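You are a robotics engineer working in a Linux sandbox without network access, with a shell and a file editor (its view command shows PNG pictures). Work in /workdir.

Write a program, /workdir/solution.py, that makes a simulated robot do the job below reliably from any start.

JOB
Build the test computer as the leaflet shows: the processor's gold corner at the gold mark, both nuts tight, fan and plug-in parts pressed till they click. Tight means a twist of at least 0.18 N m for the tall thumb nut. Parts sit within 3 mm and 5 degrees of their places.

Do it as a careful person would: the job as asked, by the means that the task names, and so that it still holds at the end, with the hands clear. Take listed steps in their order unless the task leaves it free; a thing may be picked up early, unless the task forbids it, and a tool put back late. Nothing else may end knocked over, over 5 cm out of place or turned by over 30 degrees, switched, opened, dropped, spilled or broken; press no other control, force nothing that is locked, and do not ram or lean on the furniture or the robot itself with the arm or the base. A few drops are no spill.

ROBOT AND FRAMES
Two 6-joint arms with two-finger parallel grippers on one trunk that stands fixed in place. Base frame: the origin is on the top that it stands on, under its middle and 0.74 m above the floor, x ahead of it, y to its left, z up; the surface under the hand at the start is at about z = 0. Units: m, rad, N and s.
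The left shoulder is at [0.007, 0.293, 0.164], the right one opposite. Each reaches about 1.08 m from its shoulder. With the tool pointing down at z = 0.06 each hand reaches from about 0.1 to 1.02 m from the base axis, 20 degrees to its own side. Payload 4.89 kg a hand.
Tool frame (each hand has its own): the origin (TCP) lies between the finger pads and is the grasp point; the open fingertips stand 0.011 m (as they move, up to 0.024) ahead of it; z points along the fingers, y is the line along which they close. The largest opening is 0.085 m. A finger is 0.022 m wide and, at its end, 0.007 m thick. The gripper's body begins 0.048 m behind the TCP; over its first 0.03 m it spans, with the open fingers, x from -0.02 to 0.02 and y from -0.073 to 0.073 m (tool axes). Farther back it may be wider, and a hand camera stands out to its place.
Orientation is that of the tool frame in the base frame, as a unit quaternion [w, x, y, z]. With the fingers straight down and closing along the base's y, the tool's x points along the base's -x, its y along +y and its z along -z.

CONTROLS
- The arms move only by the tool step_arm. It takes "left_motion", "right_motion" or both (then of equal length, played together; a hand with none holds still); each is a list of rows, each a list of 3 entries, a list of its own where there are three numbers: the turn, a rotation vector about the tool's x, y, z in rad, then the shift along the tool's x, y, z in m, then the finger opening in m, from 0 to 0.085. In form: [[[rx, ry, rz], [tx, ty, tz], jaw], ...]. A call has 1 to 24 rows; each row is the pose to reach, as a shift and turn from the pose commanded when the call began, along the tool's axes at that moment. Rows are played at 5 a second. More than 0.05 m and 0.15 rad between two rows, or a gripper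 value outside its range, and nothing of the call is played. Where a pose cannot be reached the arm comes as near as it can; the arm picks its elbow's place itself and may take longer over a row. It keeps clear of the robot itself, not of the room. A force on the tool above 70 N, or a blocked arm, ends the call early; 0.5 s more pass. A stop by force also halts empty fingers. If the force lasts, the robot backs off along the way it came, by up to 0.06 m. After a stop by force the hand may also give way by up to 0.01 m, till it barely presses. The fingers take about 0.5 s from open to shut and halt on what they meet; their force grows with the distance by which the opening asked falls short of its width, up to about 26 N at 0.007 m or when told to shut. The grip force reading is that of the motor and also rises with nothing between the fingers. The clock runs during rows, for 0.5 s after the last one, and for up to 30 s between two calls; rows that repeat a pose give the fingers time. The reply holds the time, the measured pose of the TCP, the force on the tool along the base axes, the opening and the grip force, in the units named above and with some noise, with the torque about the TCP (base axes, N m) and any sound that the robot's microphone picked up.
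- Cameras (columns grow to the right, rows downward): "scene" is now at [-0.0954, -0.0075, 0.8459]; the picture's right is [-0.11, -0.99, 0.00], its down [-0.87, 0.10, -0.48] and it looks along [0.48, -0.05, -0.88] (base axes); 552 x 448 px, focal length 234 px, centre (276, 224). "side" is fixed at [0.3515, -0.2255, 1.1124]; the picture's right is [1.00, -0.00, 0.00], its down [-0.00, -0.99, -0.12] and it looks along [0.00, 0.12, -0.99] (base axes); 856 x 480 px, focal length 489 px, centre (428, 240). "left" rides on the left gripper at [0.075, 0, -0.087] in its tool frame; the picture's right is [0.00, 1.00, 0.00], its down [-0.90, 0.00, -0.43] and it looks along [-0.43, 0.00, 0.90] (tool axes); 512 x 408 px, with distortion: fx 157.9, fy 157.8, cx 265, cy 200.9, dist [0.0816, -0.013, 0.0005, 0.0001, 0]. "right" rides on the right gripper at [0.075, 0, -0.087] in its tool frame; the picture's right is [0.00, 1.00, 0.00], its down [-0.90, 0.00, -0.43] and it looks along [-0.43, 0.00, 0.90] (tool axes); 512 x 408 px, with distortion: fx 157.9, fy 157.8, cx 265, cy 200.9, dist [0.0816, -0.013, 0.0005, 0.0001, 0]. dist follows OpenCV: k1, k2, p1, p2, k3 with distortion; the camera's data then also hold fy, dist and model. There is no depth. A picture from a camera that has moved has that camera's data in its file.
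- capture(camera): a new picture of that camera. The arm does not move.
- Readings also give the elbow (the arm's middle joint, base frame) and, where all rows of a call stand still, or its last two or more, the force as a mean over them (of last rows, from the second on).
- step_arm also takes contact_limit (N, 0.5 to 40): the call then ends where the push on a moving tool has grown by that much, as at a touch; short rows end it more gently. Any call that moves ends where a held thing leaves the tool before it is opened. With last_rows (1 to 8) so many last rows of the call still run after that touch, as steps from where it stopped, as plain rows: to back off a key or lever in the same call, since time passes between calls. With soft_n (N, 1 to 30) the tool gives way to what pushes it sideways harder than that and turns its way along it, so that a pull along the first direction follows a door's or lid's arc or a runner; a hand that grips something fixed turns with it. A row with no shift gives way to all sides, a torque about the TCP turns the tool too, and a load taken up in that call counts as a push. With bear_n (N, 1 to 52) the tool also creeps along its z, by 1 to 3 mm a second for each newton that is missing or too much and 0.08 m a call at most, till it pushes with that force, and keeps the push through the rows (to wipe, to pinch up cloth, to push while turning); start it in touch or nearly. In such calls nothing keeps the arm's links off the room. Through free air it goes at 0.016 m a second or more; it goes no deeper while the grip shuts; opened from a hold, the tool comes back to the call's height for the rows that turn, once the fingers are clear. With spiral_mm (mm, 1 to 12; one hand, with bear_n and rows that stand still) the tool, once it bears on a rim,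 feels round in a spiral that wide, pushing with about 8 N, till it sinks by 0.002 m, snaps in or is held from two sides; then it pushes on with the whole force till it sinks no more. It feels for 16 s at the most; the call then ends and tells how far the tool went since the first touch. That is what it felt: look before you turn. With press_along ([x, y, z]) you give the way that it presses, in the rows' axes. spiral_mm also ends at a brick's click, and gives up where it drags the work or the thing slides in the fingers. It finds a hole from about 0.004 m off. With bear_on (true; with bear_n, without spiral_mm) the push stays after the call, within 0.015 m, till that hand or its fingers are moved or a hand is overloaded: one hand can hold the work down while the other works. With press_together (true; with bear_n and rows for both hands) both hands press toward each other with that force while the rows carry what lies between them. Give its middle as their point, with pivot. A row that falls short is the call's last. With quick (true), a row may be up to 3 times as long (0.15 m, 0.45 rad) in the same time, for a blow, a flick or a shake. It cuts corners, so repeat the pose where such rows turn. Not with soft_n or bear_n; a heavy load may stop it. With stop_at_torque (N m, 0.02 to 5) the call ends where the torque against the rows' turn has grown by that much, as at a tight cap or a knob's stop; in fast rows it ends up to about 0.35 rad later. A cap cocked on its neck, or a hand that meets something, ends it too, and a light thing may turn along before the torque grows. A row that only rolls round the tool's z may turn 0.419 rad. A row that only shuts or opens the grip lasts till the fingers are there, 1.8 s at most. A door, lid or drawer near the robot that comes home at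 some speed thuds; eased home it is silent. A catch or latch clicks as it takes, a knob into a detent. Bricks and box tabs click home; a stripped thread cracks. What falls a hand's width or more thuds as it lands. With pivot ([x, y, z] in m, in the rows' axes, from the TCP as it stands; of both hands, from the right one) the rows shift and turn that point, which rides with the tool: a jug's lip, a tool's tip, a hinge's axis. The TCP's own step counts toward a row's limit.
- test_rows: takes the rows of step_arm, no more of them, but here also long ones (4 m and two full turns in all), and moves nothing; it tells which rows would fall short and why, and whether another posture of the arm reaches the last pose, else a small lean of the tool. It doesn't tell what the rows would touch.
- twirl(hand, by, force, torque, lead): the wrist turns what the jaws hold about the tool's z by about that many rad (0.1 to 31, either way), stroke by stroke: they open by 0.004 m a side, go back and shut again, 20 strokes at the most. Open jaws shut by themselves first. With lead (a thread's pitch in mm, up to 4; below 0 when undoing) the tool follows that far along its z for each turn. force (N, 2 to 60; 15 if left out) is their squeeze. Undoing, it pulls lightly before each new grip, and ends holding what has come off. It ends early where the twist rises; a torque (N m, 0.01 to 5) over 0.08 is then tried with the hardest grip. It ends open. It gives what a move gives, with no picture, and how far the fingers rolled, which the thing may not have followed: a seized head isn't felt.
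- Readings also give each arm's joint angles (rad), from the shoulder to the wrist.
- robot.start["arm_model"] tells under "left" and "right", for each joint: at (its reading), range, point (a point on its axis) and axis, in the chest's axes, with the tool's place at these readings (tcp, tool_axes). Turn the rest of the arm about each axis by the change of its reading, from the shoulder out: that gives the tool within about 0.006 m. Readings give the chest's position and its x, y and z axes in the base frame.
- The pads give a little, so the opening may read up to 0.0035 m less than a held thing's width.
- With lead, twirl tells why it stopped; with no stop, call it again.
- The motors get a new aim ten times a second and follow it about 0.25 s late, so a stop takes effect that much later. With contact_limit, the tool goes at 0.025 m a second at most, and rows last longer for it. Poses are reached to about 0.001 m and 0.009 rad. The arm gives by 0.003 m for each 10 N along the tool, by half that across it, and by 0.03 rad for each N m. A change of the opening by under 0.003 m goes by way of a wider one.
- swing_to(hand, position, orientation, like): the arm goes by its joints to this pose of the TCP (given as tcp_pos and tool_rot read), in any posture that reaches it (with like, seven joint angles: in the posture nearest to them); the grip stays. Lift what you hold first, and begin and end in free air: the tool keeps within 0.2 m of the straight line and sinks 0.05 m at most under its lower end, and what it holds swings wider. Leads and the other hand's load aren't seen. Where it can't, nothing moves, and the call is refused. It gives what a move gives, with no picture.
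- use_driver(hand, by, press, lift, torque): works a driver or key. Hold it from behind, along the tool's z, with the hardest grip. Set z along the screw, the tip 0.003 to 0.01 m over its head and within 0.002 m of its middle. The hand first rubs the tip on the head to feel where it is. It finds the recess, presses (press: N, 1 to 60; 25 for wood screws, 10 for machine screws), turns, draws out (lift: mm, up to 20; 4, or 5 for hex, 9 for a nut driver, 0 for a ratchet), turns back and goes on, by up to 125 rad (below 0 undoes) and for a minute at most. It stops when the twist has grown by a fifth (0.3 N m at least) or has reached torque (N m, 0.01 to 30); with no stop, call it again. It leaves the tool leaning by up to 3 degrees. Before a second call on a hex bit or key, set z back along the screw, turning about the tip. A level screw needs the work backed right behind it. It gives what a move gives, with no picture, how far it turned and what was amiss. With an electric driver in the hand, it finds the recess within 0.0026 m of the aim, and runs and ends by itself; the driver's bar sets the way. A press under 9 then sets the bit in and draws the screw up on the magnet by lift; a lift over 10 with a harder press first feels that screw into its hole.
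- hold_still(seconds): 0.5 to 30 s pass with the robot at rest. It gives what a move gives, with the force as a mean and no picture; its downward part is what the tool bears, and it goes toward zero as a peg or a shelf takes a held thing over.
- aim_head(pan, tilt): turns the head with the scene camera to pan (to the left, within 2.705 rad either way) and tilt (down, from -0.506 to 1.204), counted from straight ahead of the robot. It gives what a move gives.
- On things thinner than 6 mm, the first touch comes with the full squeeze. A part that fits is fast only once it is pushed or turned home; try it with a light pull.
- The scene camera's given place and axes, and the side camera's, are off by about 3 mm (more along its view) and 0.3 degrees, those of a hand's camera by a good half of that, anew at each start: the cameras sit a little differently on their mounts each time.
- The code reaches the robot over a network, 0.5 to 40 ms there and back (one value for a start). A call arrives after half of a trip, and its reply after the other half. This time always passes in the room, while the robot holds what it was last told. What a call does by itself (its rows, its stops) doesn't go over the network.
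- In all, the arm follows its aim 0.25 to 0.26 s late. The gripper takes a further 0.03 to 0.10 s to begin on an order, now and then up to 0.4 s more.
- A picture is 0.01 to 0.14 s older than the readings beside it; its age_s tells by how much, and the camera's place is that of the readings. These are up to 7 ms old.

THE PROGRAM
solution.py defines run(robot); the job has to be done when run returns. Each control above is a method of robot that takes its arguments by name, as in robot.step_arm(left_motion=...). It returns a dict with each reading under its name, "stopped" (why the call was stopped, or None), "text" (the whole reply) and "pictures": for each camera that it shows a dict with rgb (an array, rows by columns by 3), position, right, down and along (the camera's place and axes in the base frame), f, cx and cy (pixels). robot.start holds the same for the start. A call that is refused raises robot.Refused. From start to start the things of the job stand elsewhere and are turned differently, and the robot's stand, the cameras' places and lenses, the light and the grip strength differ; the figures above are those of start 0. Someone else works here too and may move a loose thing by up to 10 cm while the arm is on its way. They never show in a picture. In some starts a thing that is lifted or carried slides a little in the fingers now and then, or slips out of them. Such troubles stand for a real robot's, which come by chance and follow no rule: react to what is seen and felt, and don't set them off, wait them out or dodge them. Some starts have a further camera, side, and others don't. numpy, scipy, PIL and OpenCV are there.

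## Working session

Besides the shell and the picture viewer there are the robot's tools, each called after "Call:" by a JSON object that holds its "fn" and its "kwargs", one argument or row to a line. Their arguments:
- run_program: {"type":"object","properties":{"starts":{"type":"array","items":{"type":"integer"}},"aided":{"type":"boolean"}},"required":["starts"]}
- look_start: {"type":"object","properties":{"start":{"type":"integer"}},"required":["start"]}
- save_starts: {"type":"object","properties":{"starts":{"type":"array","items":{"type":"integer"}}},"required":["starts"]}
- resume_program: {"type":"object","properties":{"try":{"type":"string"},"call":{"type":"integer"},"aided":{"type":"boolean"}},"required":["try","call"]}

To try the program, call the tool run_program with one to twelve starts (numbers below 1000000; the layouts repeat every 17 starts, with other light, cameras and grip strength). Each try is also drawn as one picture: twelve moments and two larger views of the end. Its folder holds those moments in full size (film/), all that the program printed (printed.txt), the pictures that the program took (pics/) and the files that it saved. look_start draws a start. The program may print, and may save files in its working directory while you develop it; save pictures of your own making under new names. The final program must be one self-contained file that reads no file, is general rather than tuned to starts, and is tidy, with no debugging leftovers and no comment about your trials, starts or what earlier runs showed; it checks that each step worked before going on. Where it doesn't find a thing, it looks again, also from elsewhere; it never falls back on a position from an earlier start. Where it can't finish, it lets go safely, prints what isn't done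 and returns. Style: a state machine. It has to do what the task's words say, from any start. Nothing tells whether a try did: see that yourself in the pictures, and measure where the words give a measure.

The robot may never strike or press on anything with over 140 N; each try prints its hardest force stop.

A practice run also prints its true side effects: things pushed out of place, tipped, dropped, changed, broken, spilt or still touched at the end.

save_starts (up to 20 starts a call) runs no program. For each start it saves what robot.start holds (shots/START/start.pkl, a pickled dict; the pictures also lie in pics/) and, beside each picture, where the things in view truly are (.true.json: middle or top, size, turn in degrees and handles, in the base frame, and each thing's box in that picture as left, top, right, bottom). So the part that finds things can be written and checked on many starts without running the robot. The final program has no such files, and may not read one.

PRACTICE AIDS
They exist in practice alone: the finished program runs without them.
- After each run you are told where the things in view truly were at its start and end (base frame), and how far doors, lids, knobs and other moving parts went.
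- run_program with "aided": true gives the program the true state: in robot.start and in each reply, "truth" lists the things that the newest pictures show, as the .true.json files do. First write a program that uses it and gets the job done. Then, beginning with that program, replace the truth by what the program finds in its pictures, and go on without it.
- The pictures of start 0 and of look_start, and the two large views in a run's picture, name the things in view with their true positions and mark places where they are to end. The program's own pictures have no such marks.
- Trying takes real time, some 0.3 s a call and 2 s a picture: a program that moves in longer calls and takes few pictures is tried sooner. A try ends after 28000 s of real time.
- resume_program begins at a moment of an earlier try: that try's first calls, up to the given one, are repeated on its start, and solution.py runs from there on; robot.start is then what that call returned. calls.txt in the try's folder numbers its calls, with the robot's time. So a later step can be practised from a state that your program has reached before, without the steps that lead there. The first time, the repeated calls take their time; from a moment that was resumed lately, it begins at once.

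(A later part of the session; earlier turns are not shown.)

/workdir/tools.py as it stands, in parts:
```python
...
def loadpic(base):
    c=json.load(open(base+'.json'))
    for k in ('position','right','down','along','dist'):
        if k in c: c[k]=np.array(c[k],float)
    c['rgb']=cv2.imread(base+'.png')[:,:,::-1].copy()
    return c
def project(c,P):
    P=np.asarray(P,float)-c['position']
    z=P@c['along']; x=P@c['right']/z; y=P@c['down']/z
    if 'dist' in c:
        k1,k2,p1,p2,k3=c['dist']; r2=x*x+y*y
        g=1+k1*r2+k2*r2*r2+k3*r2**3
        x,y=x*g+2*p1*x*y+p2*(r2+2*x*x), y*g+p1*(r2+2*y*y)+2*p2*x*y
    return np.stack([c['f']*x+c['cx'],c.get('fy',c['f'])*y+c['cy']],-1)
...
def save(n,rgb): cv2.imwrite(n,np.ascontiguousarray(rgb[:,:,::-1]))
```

View /workdir/v/m0.png

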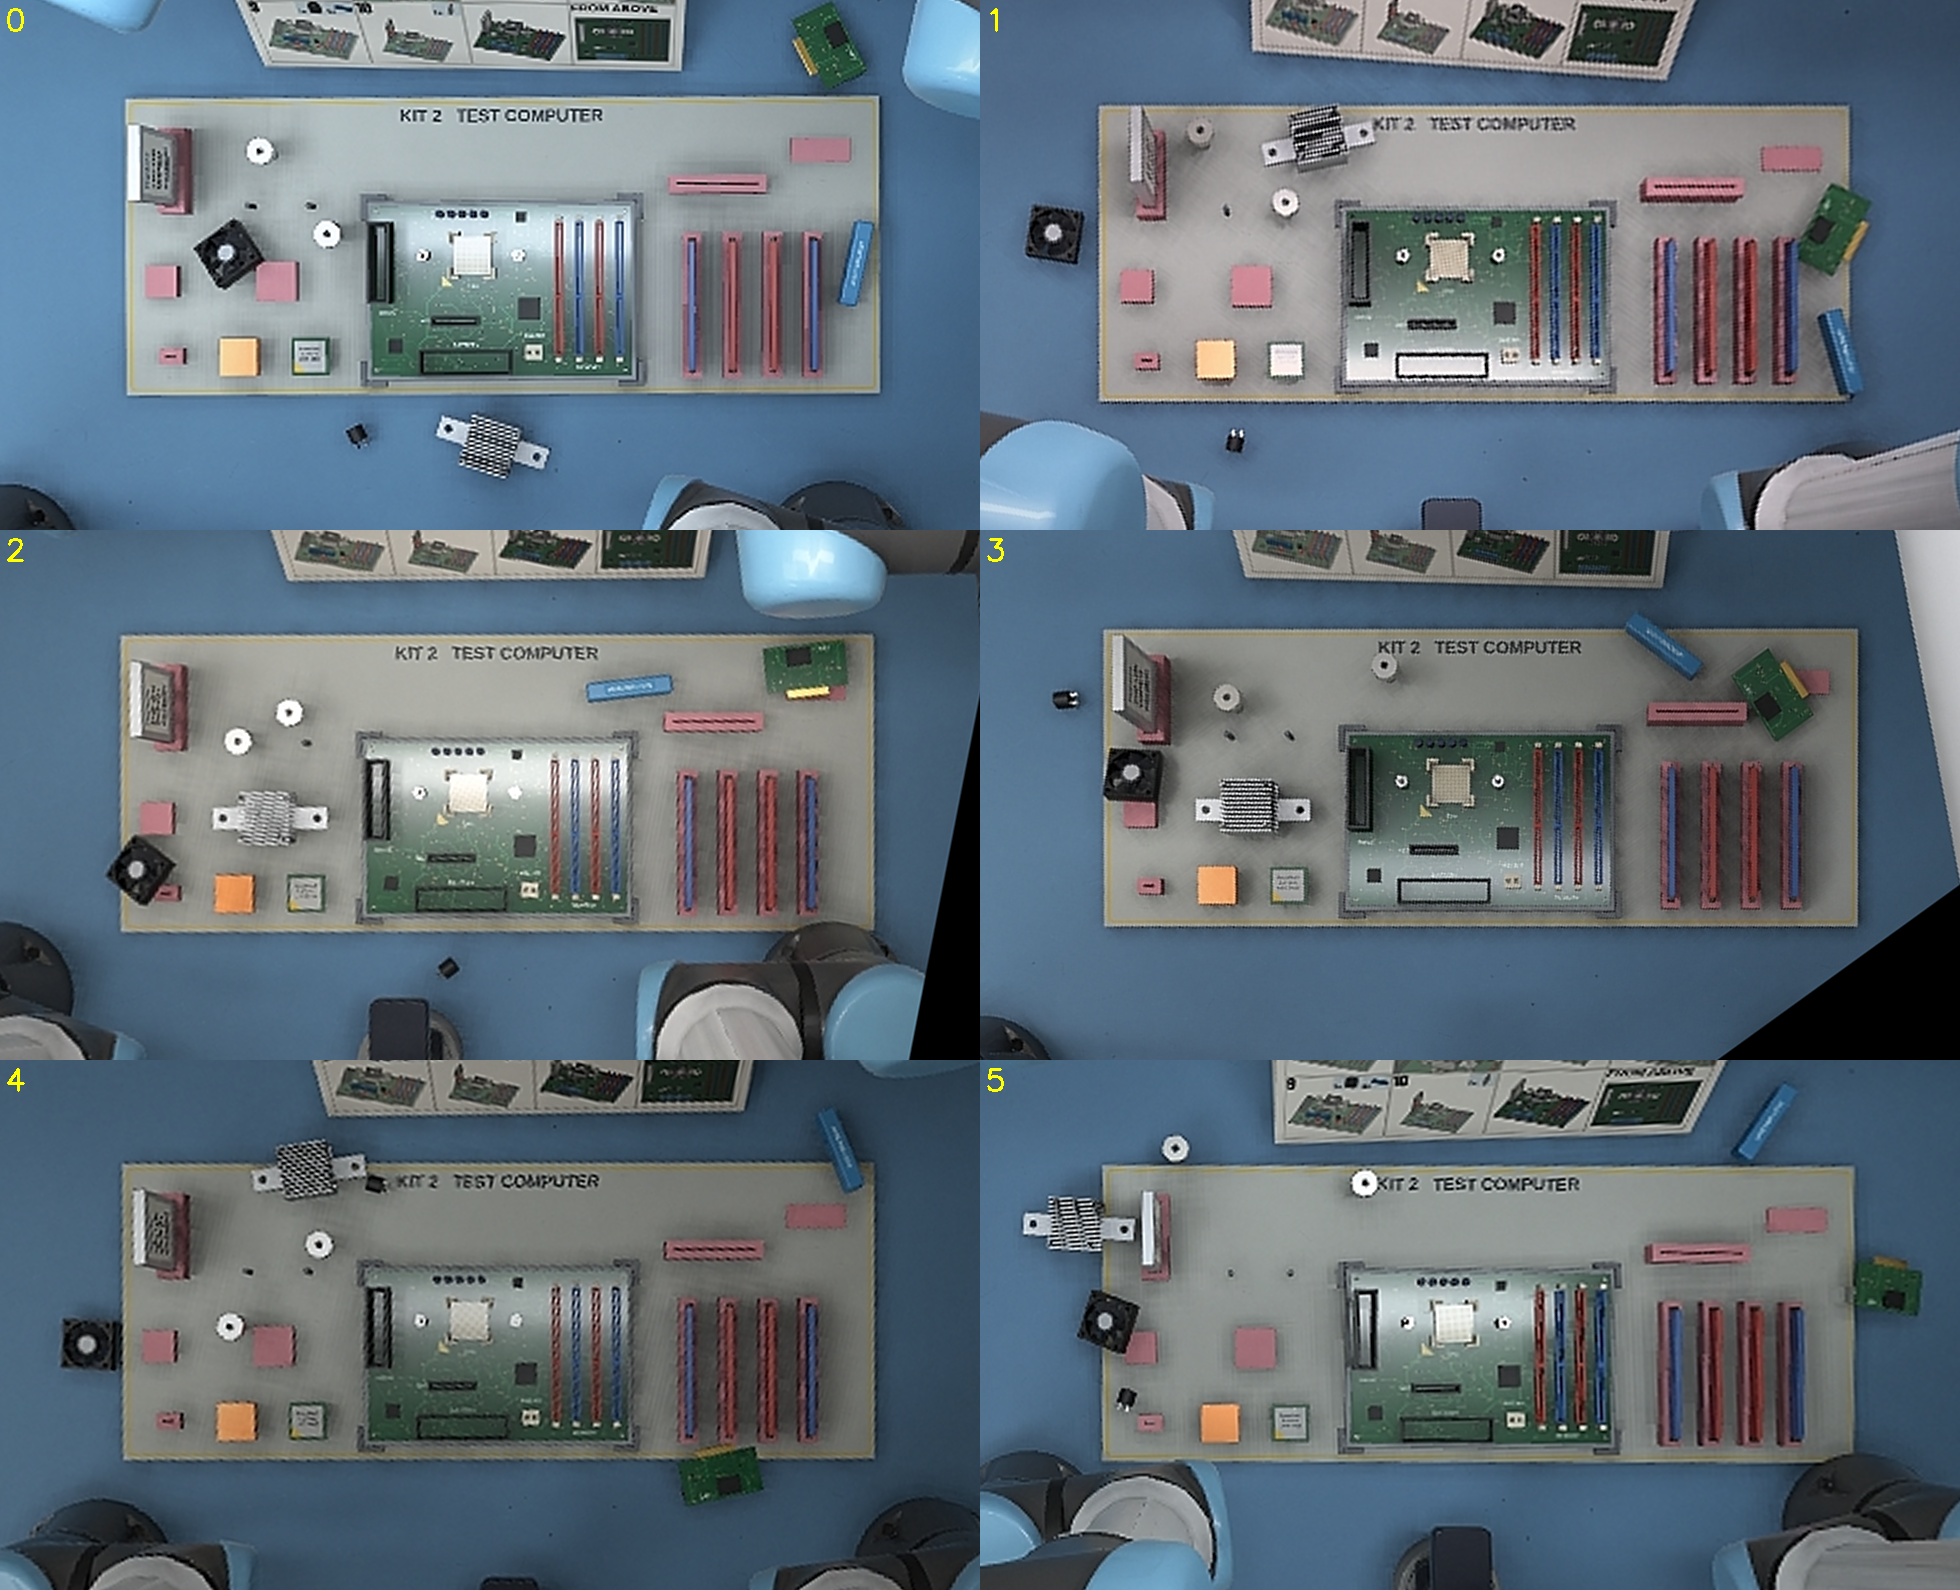

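View /workdir/v/m1.png

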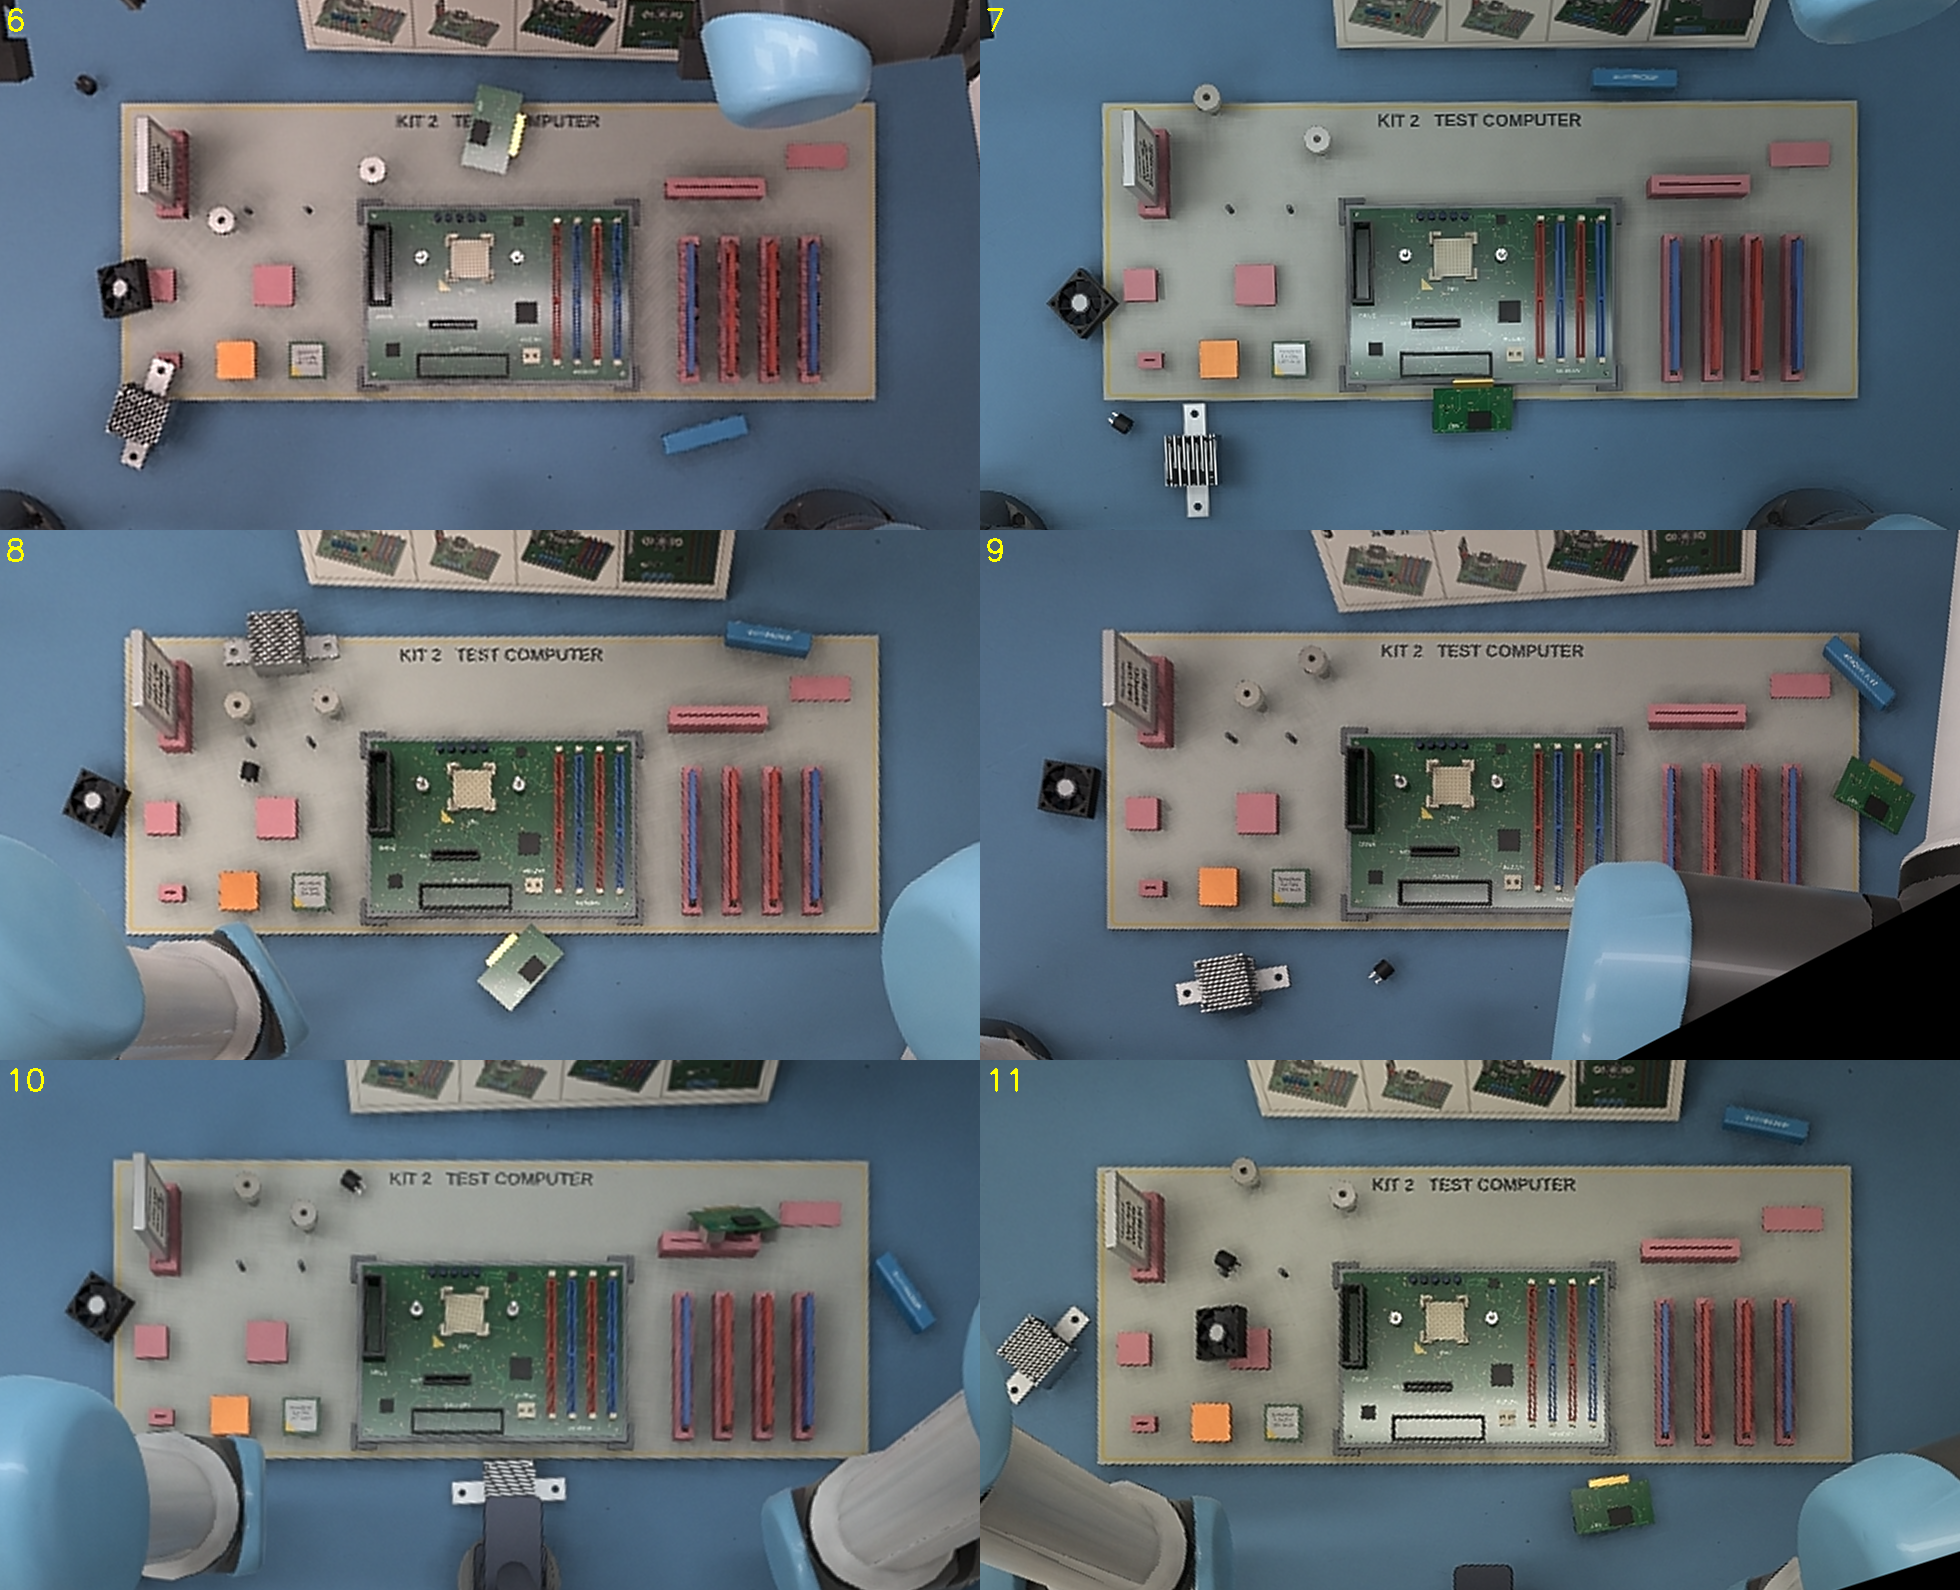

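View /workdir/v/m2.png

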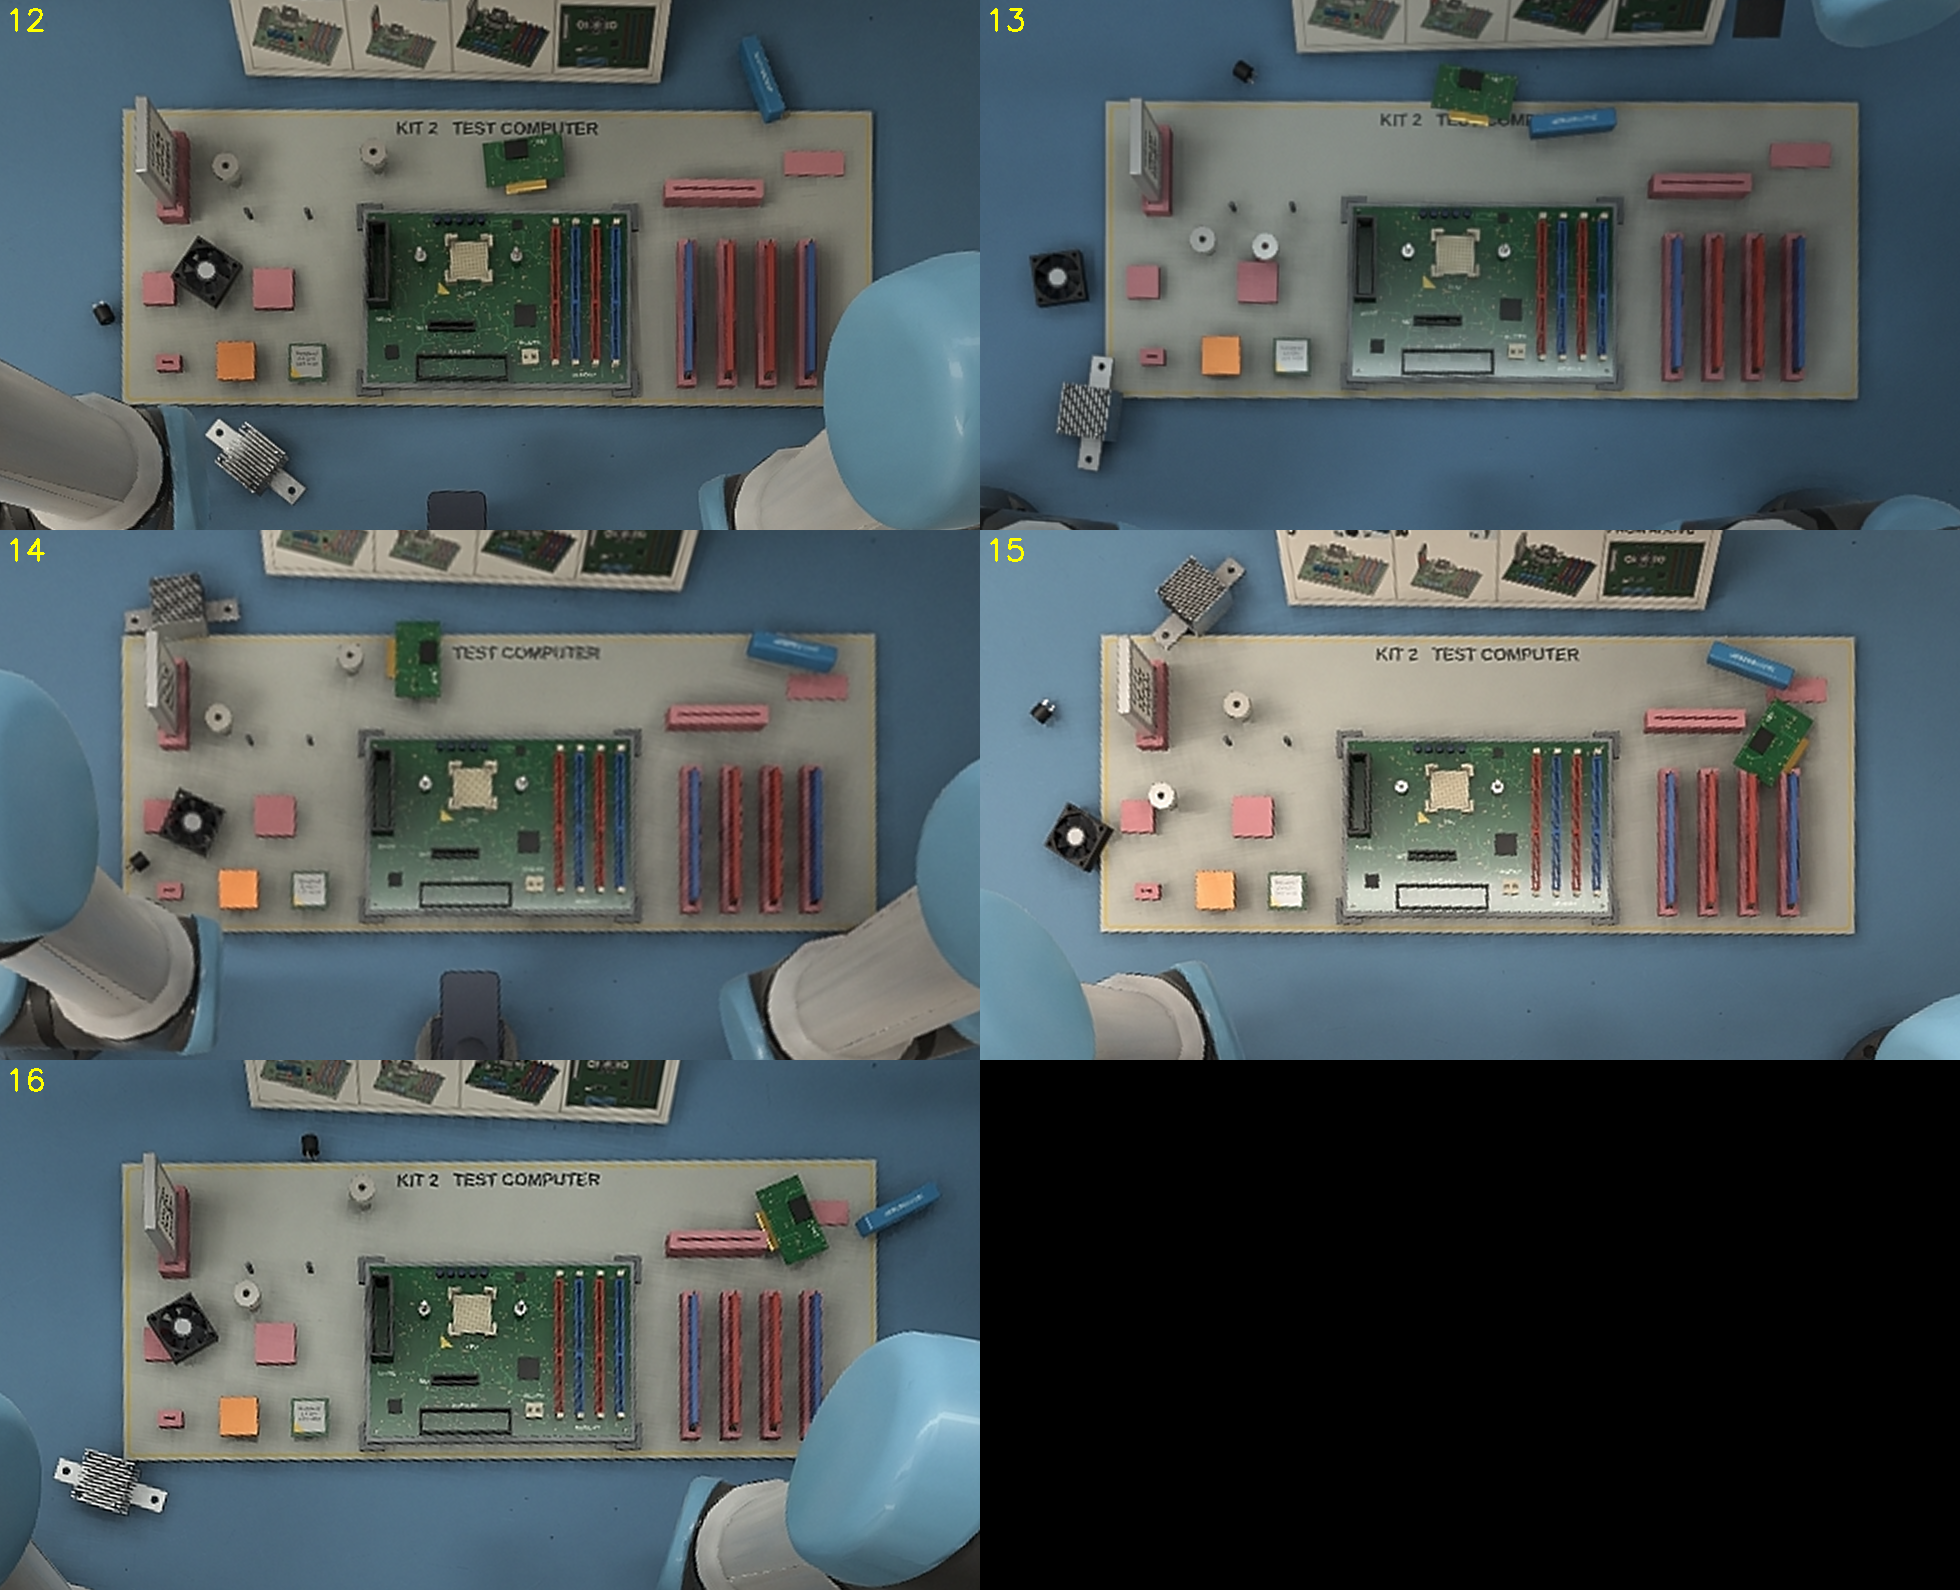

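```bash
cd /workdir; cat > base0.py <<'EOF'
import numpy as np, time, os, pickle
from scipy.spatial.transform import Rotation as Rot
CAM_P=np.array([0.075,0,-0.087])
CAM_R=np.array([[0,1,0],[-0.902,0,-0.4317],[-0.4317,0,0.902]]).T
def quat(q): return Rot.from_quat([q[1],q[2],q[3],q[0]]).as_matrix()
def rz(a): return Rot.from_rotvec([0,0,np.radians(a)]).as_matrix()
def ry(a): return Rot.from_rotvec([0,np.radians(a),0]).as_matrix()
def rx(a): return Rot.from_rotvec([np.radians(a),0,0]).as_matrix()
DOWN=np.diag([-1.,1,-1])
class Arm:
    def __init__(s,robot,name):
        s.robot=robot; s.name=name; s.take(robot.start); s.cp,s.cR=s.p.copy(),s.R.copy(); s.jaw=0.085
    def take(s,r):
        s.r=r; s.p=np.array(r[s.name+'_tcp_pos']); s.R=quat(r[s.name+'_tool_rot'])
    def go(s,p=None,R=None,jaw=None,step=0.04,turn=0.13,hold=1,**kw):
        p=s.cp if p is None else np.array(p,float); R=s.cR if R is None else R
        if jaw is not None: s.jaw=jaw
        p0,R0=s.cp.copy(),s.cR.copy()
        rv=Rot.from_matrix(R0.T@R).as_rotvec()
        n=max(1,int(np.ceil(max(np.linalg.norm(p-p0)/step,np.linalg.norm(rv)/turn))))
        P=[(p0+(p-p0)*k/n,R0@Rot.from_rotvec(rv*k/n).as_matrix()) for k in range(1,n+1)]+[(p,R)]*hold
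        while P:
            ch,P=P[:24],P[24:]
            rows=[[Rot.from_matrix(s.cR.T@b).as_rotvec().tolist(),(s.cR.T@(a-s.cp)).tolist(),s.jaw] for a,b in ch]
            t=time.time()
            r=s.robot.step_arm(**{s.name+'_motion':rows},**kw); s.take(r)
            s.cp,s.cR=ch[-1]
            print('go',s.name,len(rows),'t',r['time_s'],'real %.1f'%(time.time()-t),'err',np.round((s.p-s.cp)*1e3,2),np.round(np.degrees(Rot.from_matrix(s.R@s.cR.T).as_rotvec()),2),r['stopped'],list(r.get('pictures',{})))
            if r['stopped']:
                print(r['text']); s.cp,s.cR=s.p.copy(),s.R.copy(); break
        return r
    def cam_to(s,c,R,**kw): return s.go(np.array(c)-R@CAM_P,R,**kw)
    def snap(s):
        t=time.time(); r=s.robot.capture(camera=s.name); print('snap real %.1f'%(time.time()-t), r.get('time_s')); return r['pictures'][s.name]
EOF
cat base0.py > solution.py; cat >> solution.py <<'EOF'
def run(robot):
    print(os.getcwd(), os.listdir('.'), [a for a in dir(robot) if a[0]!='_'])
    L=Arm(robot,'left'); Rr=Arm(robot,'right')
    r=L.go([0.45,0.03,0.30]); print(r['text']); print(r.keys())
    nrm=np.array([-.89,0,.45]); up=np.array([.45,0,.89]); b=np.array([.553,-.057,0])
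    R=ry(-30)@DOWN
    for h,ys in ((.21,(.155,.05,-.05,-.155)),(.125,(-.155,-.05,.05,.155)),(.07,(.155,.05,-.05,-.155))):
        for y in ys:
            L.cam_to(b+up*(h+0.02)+nrm*.165+[0,y,0],R); L.snap()
    L.go([0.40,-0.05,0.2],DOWN)
    R=ry(15)@DOWN
    for x,y in ((.37,-.05),(.28,-.05),(.28,-.15),(.37,-.15),(.37,.03),(.28,.03)):
        L.cam_to([x,y,.17],R); L.snap()
EOF
```

```text
(no output)
```

Call:
{"fn": "run_program", "kwargs": {
  "starts": [0],
  "aided": true
}}

```text
start 0: the program ran to its end; ended at 29 s after 38 calls; force stops 0; side effects: none; picture: runs/002_start0/film.png
truly, at the start (base frame, m): salvaged processor middle [0.265, 0.105, 0.02], turned -90.0 degrees; copper block middle [0.265, 0.175, 0.022], turned -90.0 degrees; finned cooler middle [0.176, -0.074, 0.019], turned -108.0 degrees; backup battery middle [0.356, -0.438, 0.019], turned -13.0 degrees; tall thumb nut middle [0.386, 0.081, 0.027], turned -56.0 degrees; tall thumb nut middle [0.467, 0.146, 0.027], turned 148.0 degrees; cooling fan middle [0.367, 0.185, 0.021], turned -54.0 degrees; memory module middle [0.315, -0.314, 0.025], turned -90.0 degrees; memory module middle [0.315, -0.274, 0.025], turned -90.0 degrees; memory module middle [0.315, -0.354, 0.025], turned -90.0 degrees; memory module middle [0.315, -0.394, 0.025], turned -90.0 degrees; network card middle [0.573, -0.411, 0.006], turned 25.0 degrees; buzzer middle [0.182, 0.061, 0.008], turned 117.0 degrees; disk drive middle [0.45, 0.24, 0.058], turned -90.0 degrees; leaflet middle [0.65, -0.057, 0.133], turned -91.0 degrees; computer kitting board middle [0.375, -0.085, 0.016], turned -90.0 degrees
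truly, at the end (base frame, m): salvaged processor middle [0.265, 0.105, 0.02], turned -90.0 degrees; copper block middle [0.265, 0.175, 0.022], turned -90.0 degrees; finned cooler middle [0.176, -0.074, 0.019], turned -108.0 degrees; backup battery middle [0.356, -0.438, 0.019], turned -13.0 degrees; tall thumb nut middle [0.386, 0.081, 0.027], turned -56.0 degrees; tall thumb nut middle [0.467, 0.146, 0.027], turned 149.0 degrees; cooling fan middle [0.367, 0.185, 0.021], turned -54.0 degrees; memory module middle [0.315, -0.314, 0.025], turned -90.0 degrees; memory module middle [0.315, -0.274, 0.025], turned -90.0 degrees; memory module middle [0.315, -0.354, 0.025], turned -90.0 degrees; memory module middle [0.315, -0.394, 0.025], turned -90.0 degrees; network card middle [0.573, -0.411, 0.006], turned 25.0 degrees; buzzer middle [0.182, 0.061, 0.008], turned 117.0 degrees; disk drive middle [0.45, 0.24, 0.058], turned -90.0 degrees; computer test bed middle [0.33, -0.085, 0.031], turned -90.0 degrees; computer kitting board middle [0.375, -0.085, 0.016], turned -90.0 degrees
, -0.302]
right_elbow: [0.0906, -0.4234, 0.5874]
left joints allow a turn about the tool's z of: [3.491, -2.443]
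chest position: [0.0001, 0.0001, 0.1642]
chest axes: [[1.0, 0.0001, 0.0], [-0.0001, 1.0, 0.0], [0.0, 0.0, 1.0]]
head pan, tilt: [-0.115, 1.072]
dict_keys(['stopped', 'text', 'time_s', 'left_tcp_pos', 'left_tool_rot', 'left_force', 'left_torque', 'left_opening', 'left_grasp_force', 'left_joint angles', 'left_elbow', 'right_tcp_pos', 'right_tool_rot', 'right_force', 'right_torque', 'right_opening', 'right_grasp_force', 'right_joint angles', 'right_elbow', "left joints allow a turn about the tool's z of", 'chest position', 'chest axes', 'head pan, tilt', 'truth', 'pictures'])
go left 6 t 3.5 real 1.5 err [ 2.6   0.   -1.21] [-0.22 -0.02 -0.06] None []
snap real 1.2 None
go left 4 t 4.9 real 1.2 err [ 1.8  -0.1  -1.81] [-0.03 -0.02  0.11] None []
snap real 1.0 None
go left 4 t 6.2 real 1.3 err [ 0.9  -1.1  -1.81] [-0.03  0.09  0.11] None []
snap real 1.4 None
go left 4 t 7.6 real 1.3 err [-0.8  -1.5  -1.81] [-0.03  0.09  0.11] None []
snap real 1.0 None
go left 4 t 8.9 real 1.3 err [-2.35 -1.8  -2.16] [-0.14 -0.02  0.08] None []
snap real 1.1 None
go left 4 t 10.3 real 1.2 err [-1.05 -1.3  -1.26] [-0.22 -0.02 -0.06] None []
snap real 1.0 None
go left 4 t 11.7 real 1.3 err [-1.15 -0.1   0.54] [-0.22 -0.02 -0.06] None []
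snap real 1.3 None
go left 4 t 13.0 real 1.2 err [ 1.05 -0.1  -0.66] [-0.14 -0.02  0.08] None []
snap real 1.0 None
go left 3 t 14.2 real 1.1 err [-0.7  -0.4  -0.51] [-0.14 -0.02  0.08] None []
snap real 1.1 None
go left 4 t 15.5 real 1.3 err [ 0.2   0.3  -0.51] [-0.03  0.09  0.11] None []
snap real 1.1 None
go left 4 t 16.9 real 1.3 err [-0.6   1.3   0.49] [-0.03  0.09  0.11] None []
snap real 1.3 None
go left 4 t 18.2 real 1.3 err [ 1.6  -0.9   0.19] [-0.03 -0.02  0.11] None []
snap real 1.1 None
go left 7 t 20.2 real 1.6 err [-0.6 -1.4  2.7] [ 0.   -0.23 -0.23] None []
go left 5 t 21.7 real 1.0 err [1.27 0.2  0.95] [ 0.23 -0.05 -0.03] None []
snap real 1.1 None
go left 4 t 23.1 real 1.3 err [0.97 0.6  0.95] [ 0.11 -0.07 -0.01] None []
snap real 1.6 None
go left 4 t 24.4 real 1.1 err [-0.73  1.8  -0.35] [ 0.23 -0.07 -0.03] None []
snap real 1.1 None
go left 4 t 25.8 real 1.3 err [0.87 0.3  0.65] [ 0.23 -0.05 -0.03] None []
snap real 1.2 None
go left 6 t 27.5 real 1.7 err [-0.03  0.8  -1.35] [ 0.11 -0.07 -0.01] None []
snap real 1.2 None
go left 4 t 28.9 real 1.4 err [-0.73  1.    0.15] [ 0.23 -0.07 -0.03] None []
snap real 1.5 None
```

```bash
cd /workdir; ls -R runs/002_start0 | head -80; head -30 runs/002_start0/printed.txt; head -5 runs/002_start0/calls.txt; python3 -c "
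from tools import *
fs=sorted(glob.glob('runs/002_start0/pics/*_left.png'));print(fs)
"
```

```text
runs/002_start0:
calls.txt
film
film.png
pics
printed.txt
solution.py

runs/002_start0/film:
00_0s.png
01_6s.png
02_6s.png
03_12s.png
04_12s.png
05_17s.png
06_17s.png
07_23s.png
08_23s.png
09_29s.png
10_29s.png
11_29s.png

runs/002_start0/pics:
000_left.json
000_left.png
000_right.json
000_right.png
000_scene.json
000_scene.png
000_side.json
000_side.png
003_left.json
003_left.png
005_left.json
005_left.png
008_left.json
008_left.png
010_left.json
010_left.png
012_left.json
012_left.png
014_left.json
014_left.png
017_left.json
017_left.png
019_left.json
019_left.png
021_left.json
021_left.png
023_left.json
023_left.png
026_left.json
026_left.png
028_left.json
028_left.png
031_left.json
031_left.png
034_left.json
034_left.png
036_left.json
036_left.png
038_left.json
038_left.png
040_left.json
040_left.png
043_left.json
043_left.png
/workdir/runs/002_start0 ['.link', 'solution.py', 'printed.txt', 'pics'] ['Refused', 'start']
go left 6 t 1.8 real 1.8 err [-1.1 -0.9 -0.5] [ 0.   -0.11  0.  ] None []
time_s: 1.8
left_tcp_pos: [0.4489, 0.0291, 0.2995]
left_tool_rot: [0.001, 0.0, 1.0, 0.0]
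left_force: [0.1, 0.1, -0.3]
left_torque: [0.0, 0.01, -0.05]
left_opening: 0.0851
left_grasp_force: 0.0
left_joint angles: [0.543, 0.106, 0.0, 1.58, 1.688, 1.571, 0.543]
left_elbow: [0.0944, 0.3912, 0.5877]
right_tcp_pos: [0.5888, -0.4448, 0.2732]
right_tool_rot: [0.0, 0.0, 1.0, 0.0]
right_force: [-0.3, 0.1, 0.3]
right_torque: [0.02, -0.02, 0.02]
right_opening: 0.0851
right_grasp_force: 0.1
right_joint angles: [-0.302, 0.063, 0.0, 1.695, 1.758, 1.571, -0.302]
right_elbow: [0.0906, -0.4234, 0.5874]
left joints allow a turn about the tool's z of: [3.491, -2.443]
chest position: [0.0001, 0.0001, 0.1642]
chest axes: [[1.0, 0.0001, 0.0], [-0.0001, 1.0, 0.0], [0.0, 0.0, 1.0]]
head pan, tilt: [-0.115, 1.072]
dict_keys(['stopped', 'text', 'time_s', 'left_tcp_pos', 'left_tool_rot', 'left_force', 'left_torque', 'left_opening', 'left_grasp_force', 'left_joint angles', 'left_elbow', 'right_tcp_pos', 'right_tool_rot', 'right_force', 'right_torque', 'right_opening', 'right_grasp_force', 'right_joint angles', 'right_elbow', "left joints allow a turn about the tool's z of", 'chest position', 'chest axes', 'head pan, tilt', 'truth', 'pictures'])
go left 6 t 3.5 real 1.5 err [ 2.6   0.   -1.21] [-0.22 -0.02 -0.06] None []
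snap real 1.2 None
go left 4 t 4.9 real 1.2 err [ 1.8  -0.1  -1.81] [-0.03 -0.02  0.11] None []
snap real 1.0 None
go left 4 t 6.2 real 1.3 err [ 0.9  -1.1  -1.81] [-0.03  0.09  0.11] None []
snap real 1.4 None
1 1.8 s step_arm
2 3.5 s step_arm
3 3.5 s capture
4 4.9 s step_arm
5 4.9 s capture
['runs/002_start0/pics/000_left.png', 'runs/002_start0/pics/003_left.png', 'runs/002_start0/pics/005_left.png', 'runs/002_start0/pics/008_left.png', 'runs/002_start0/pics/010_left.png', 'runs/002_start0/pics/012_left.png', 'runs/002_start0/pics/014_left.png', 'runs/002_start0/pics/017_left.png', 'runs/002_start0/pics/019_left.png', 'runs/002_start0/pics/021_left.png', 'runs/002_start0/pics/023_left.png', 'runs/002_start0/pics/026_left.png', 'runs/002_start0/pics/028_left.png', 'runs/002_start0/pics/031_left.png', 'runs/002_start0/pics/034_left.png', 'runs/002_start0/pics/036_left.png', 'runs/002_start0/pics/038_left.png', 'runs/002_start0/pics/040_left.png', 'runs/002_start0/pics/043_left.png']
```

```bash
cd /workdir; python3 -c "
from tools import *
fs=sorted(glob.glob('runs/002_start0/pics/*_left.png'))[1:13]
nrm=np.array([-.89,0,.45]); up=np.array([.45,0,.89]); b=np.array([.553,-.057,0])
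tiles=[]
k=0
for h,ys in ((.21,(.155,.05,-.05,-.155)),(.125,(-.155,-.05,.05,.155)),(.07,(.155,.05,-.05,-.155))):
    row=[]
    for y in ys:
        c=loadpic(fs[k][:-4]);k+=1
        hh={.21:.205,.125:.125,.07:.047}[h]
        U,V=np.meshgrid(np.arange(.06,-.06,-.00025),np.arange(.055,-.055,-.00025))
        P=b+up*(hh+V[...,None])+np.array([0,1,0])*(y+U[...,None])
        uv=project(c,P).astype(np.float32)
        row.append((-y,cv2.remap(c['rgb'],uv[...,0],uv[...,1],cv2.INTER_LANCZOS4)))
    tiles.append(np.hstack([t for _,t in sorted(row,key=lambda a:a[0])]))
save('v/leaf.png',np.vstack(tiles))
"
```

```text
(no output)
```

View /workdir/v/leaf.png

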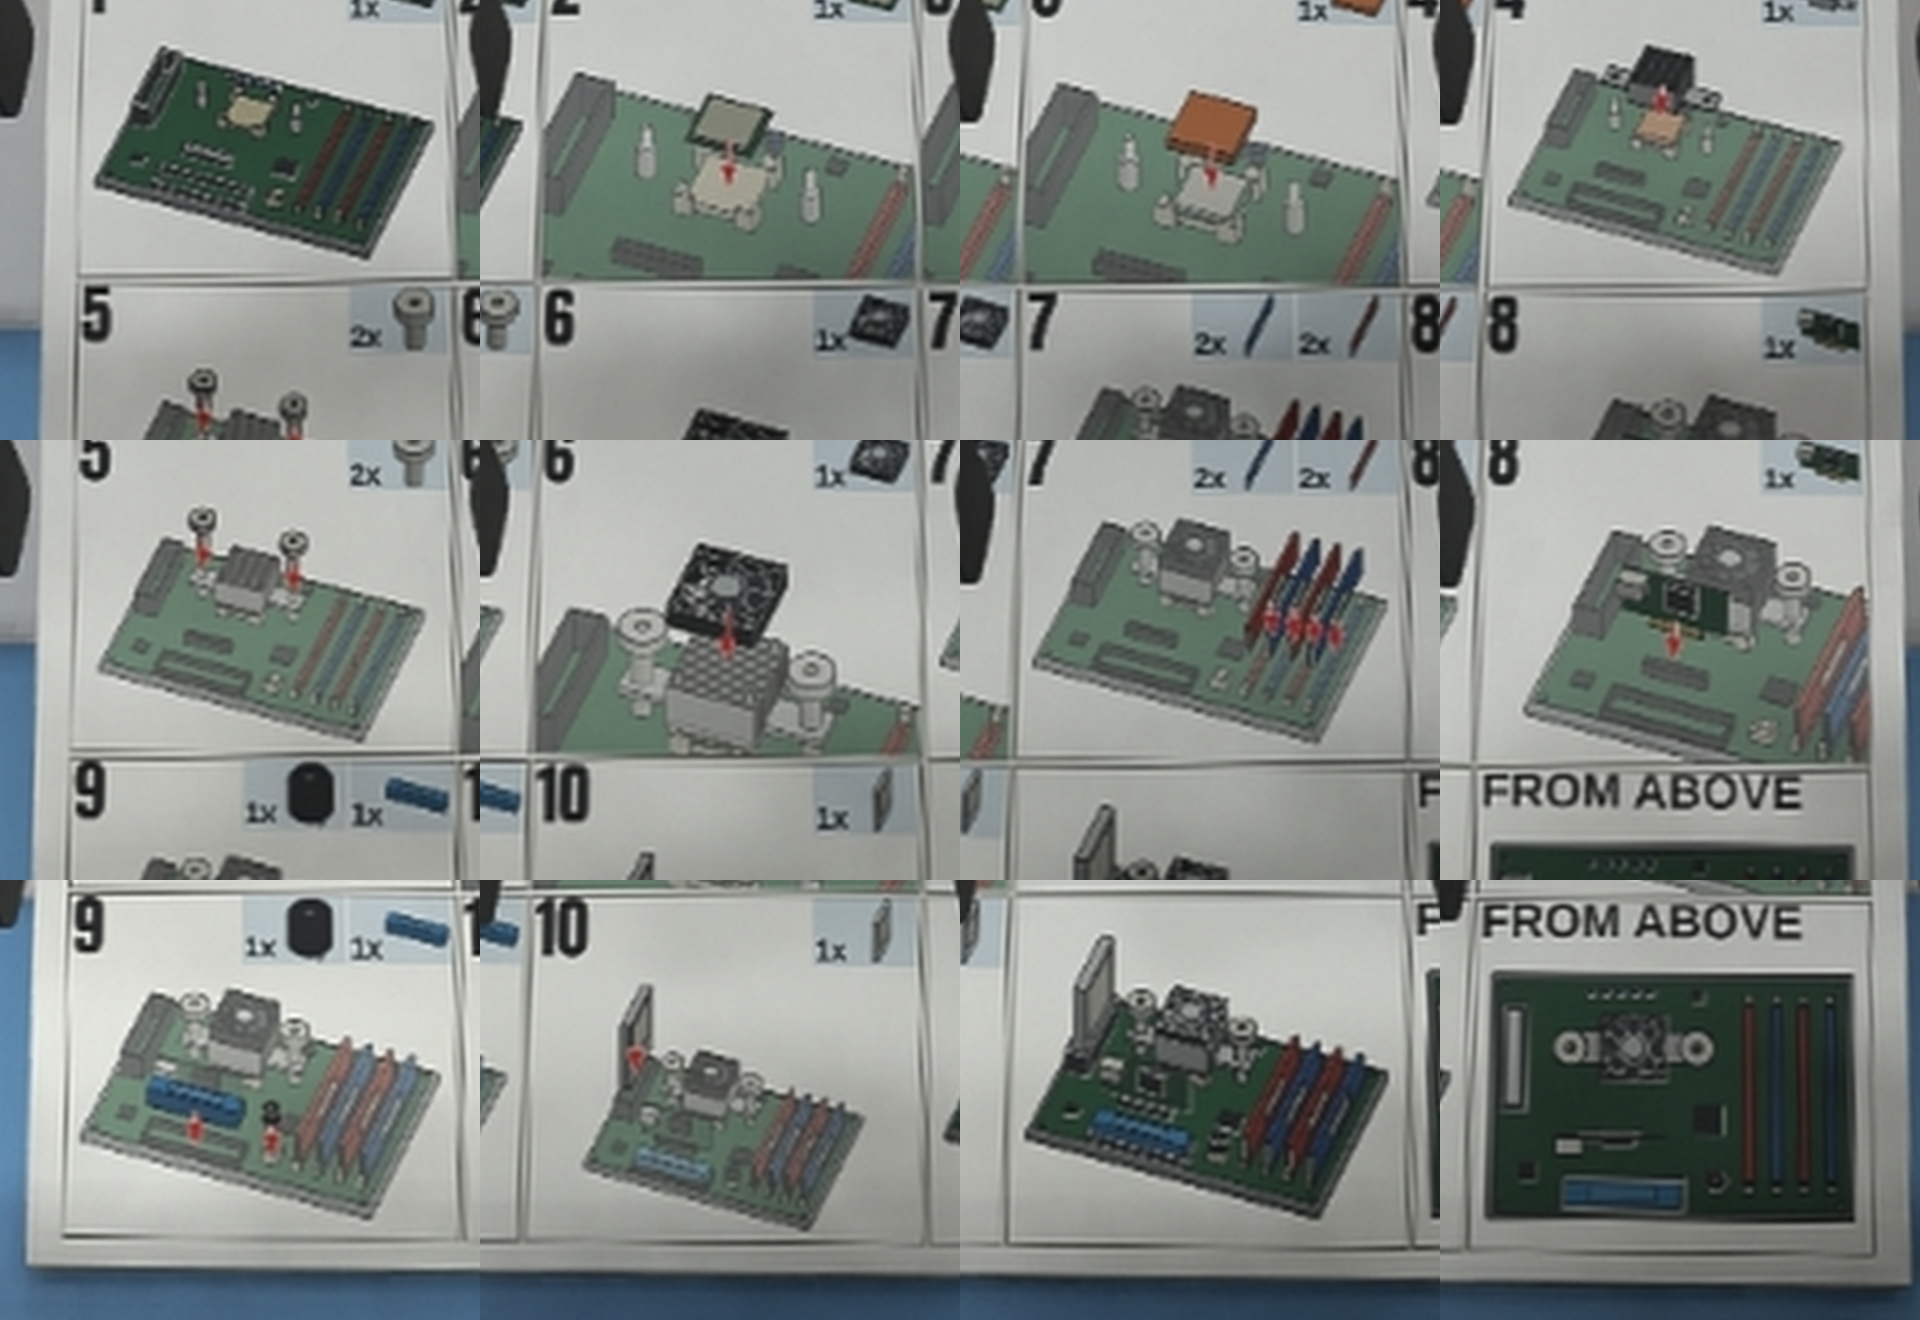

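```bash
cd /workdir; python3 -c "
from tools import *
fs=sorted(glob.glob('runs/002_start0/pics/*_left.png'))[13:]
ims=[cv2.resize(loadpic(f[:-4])['rgb'][::-1,::-1],None,fx=1.9,fy=1.9,interpolation=cv2.INTER_CUBIC) for f in fs[:4]]
save('v/a.png',np.vstack([np.hstack(ims[:2]),np.hstack(ims[2:])]))
"
```

```text
(no output)
```

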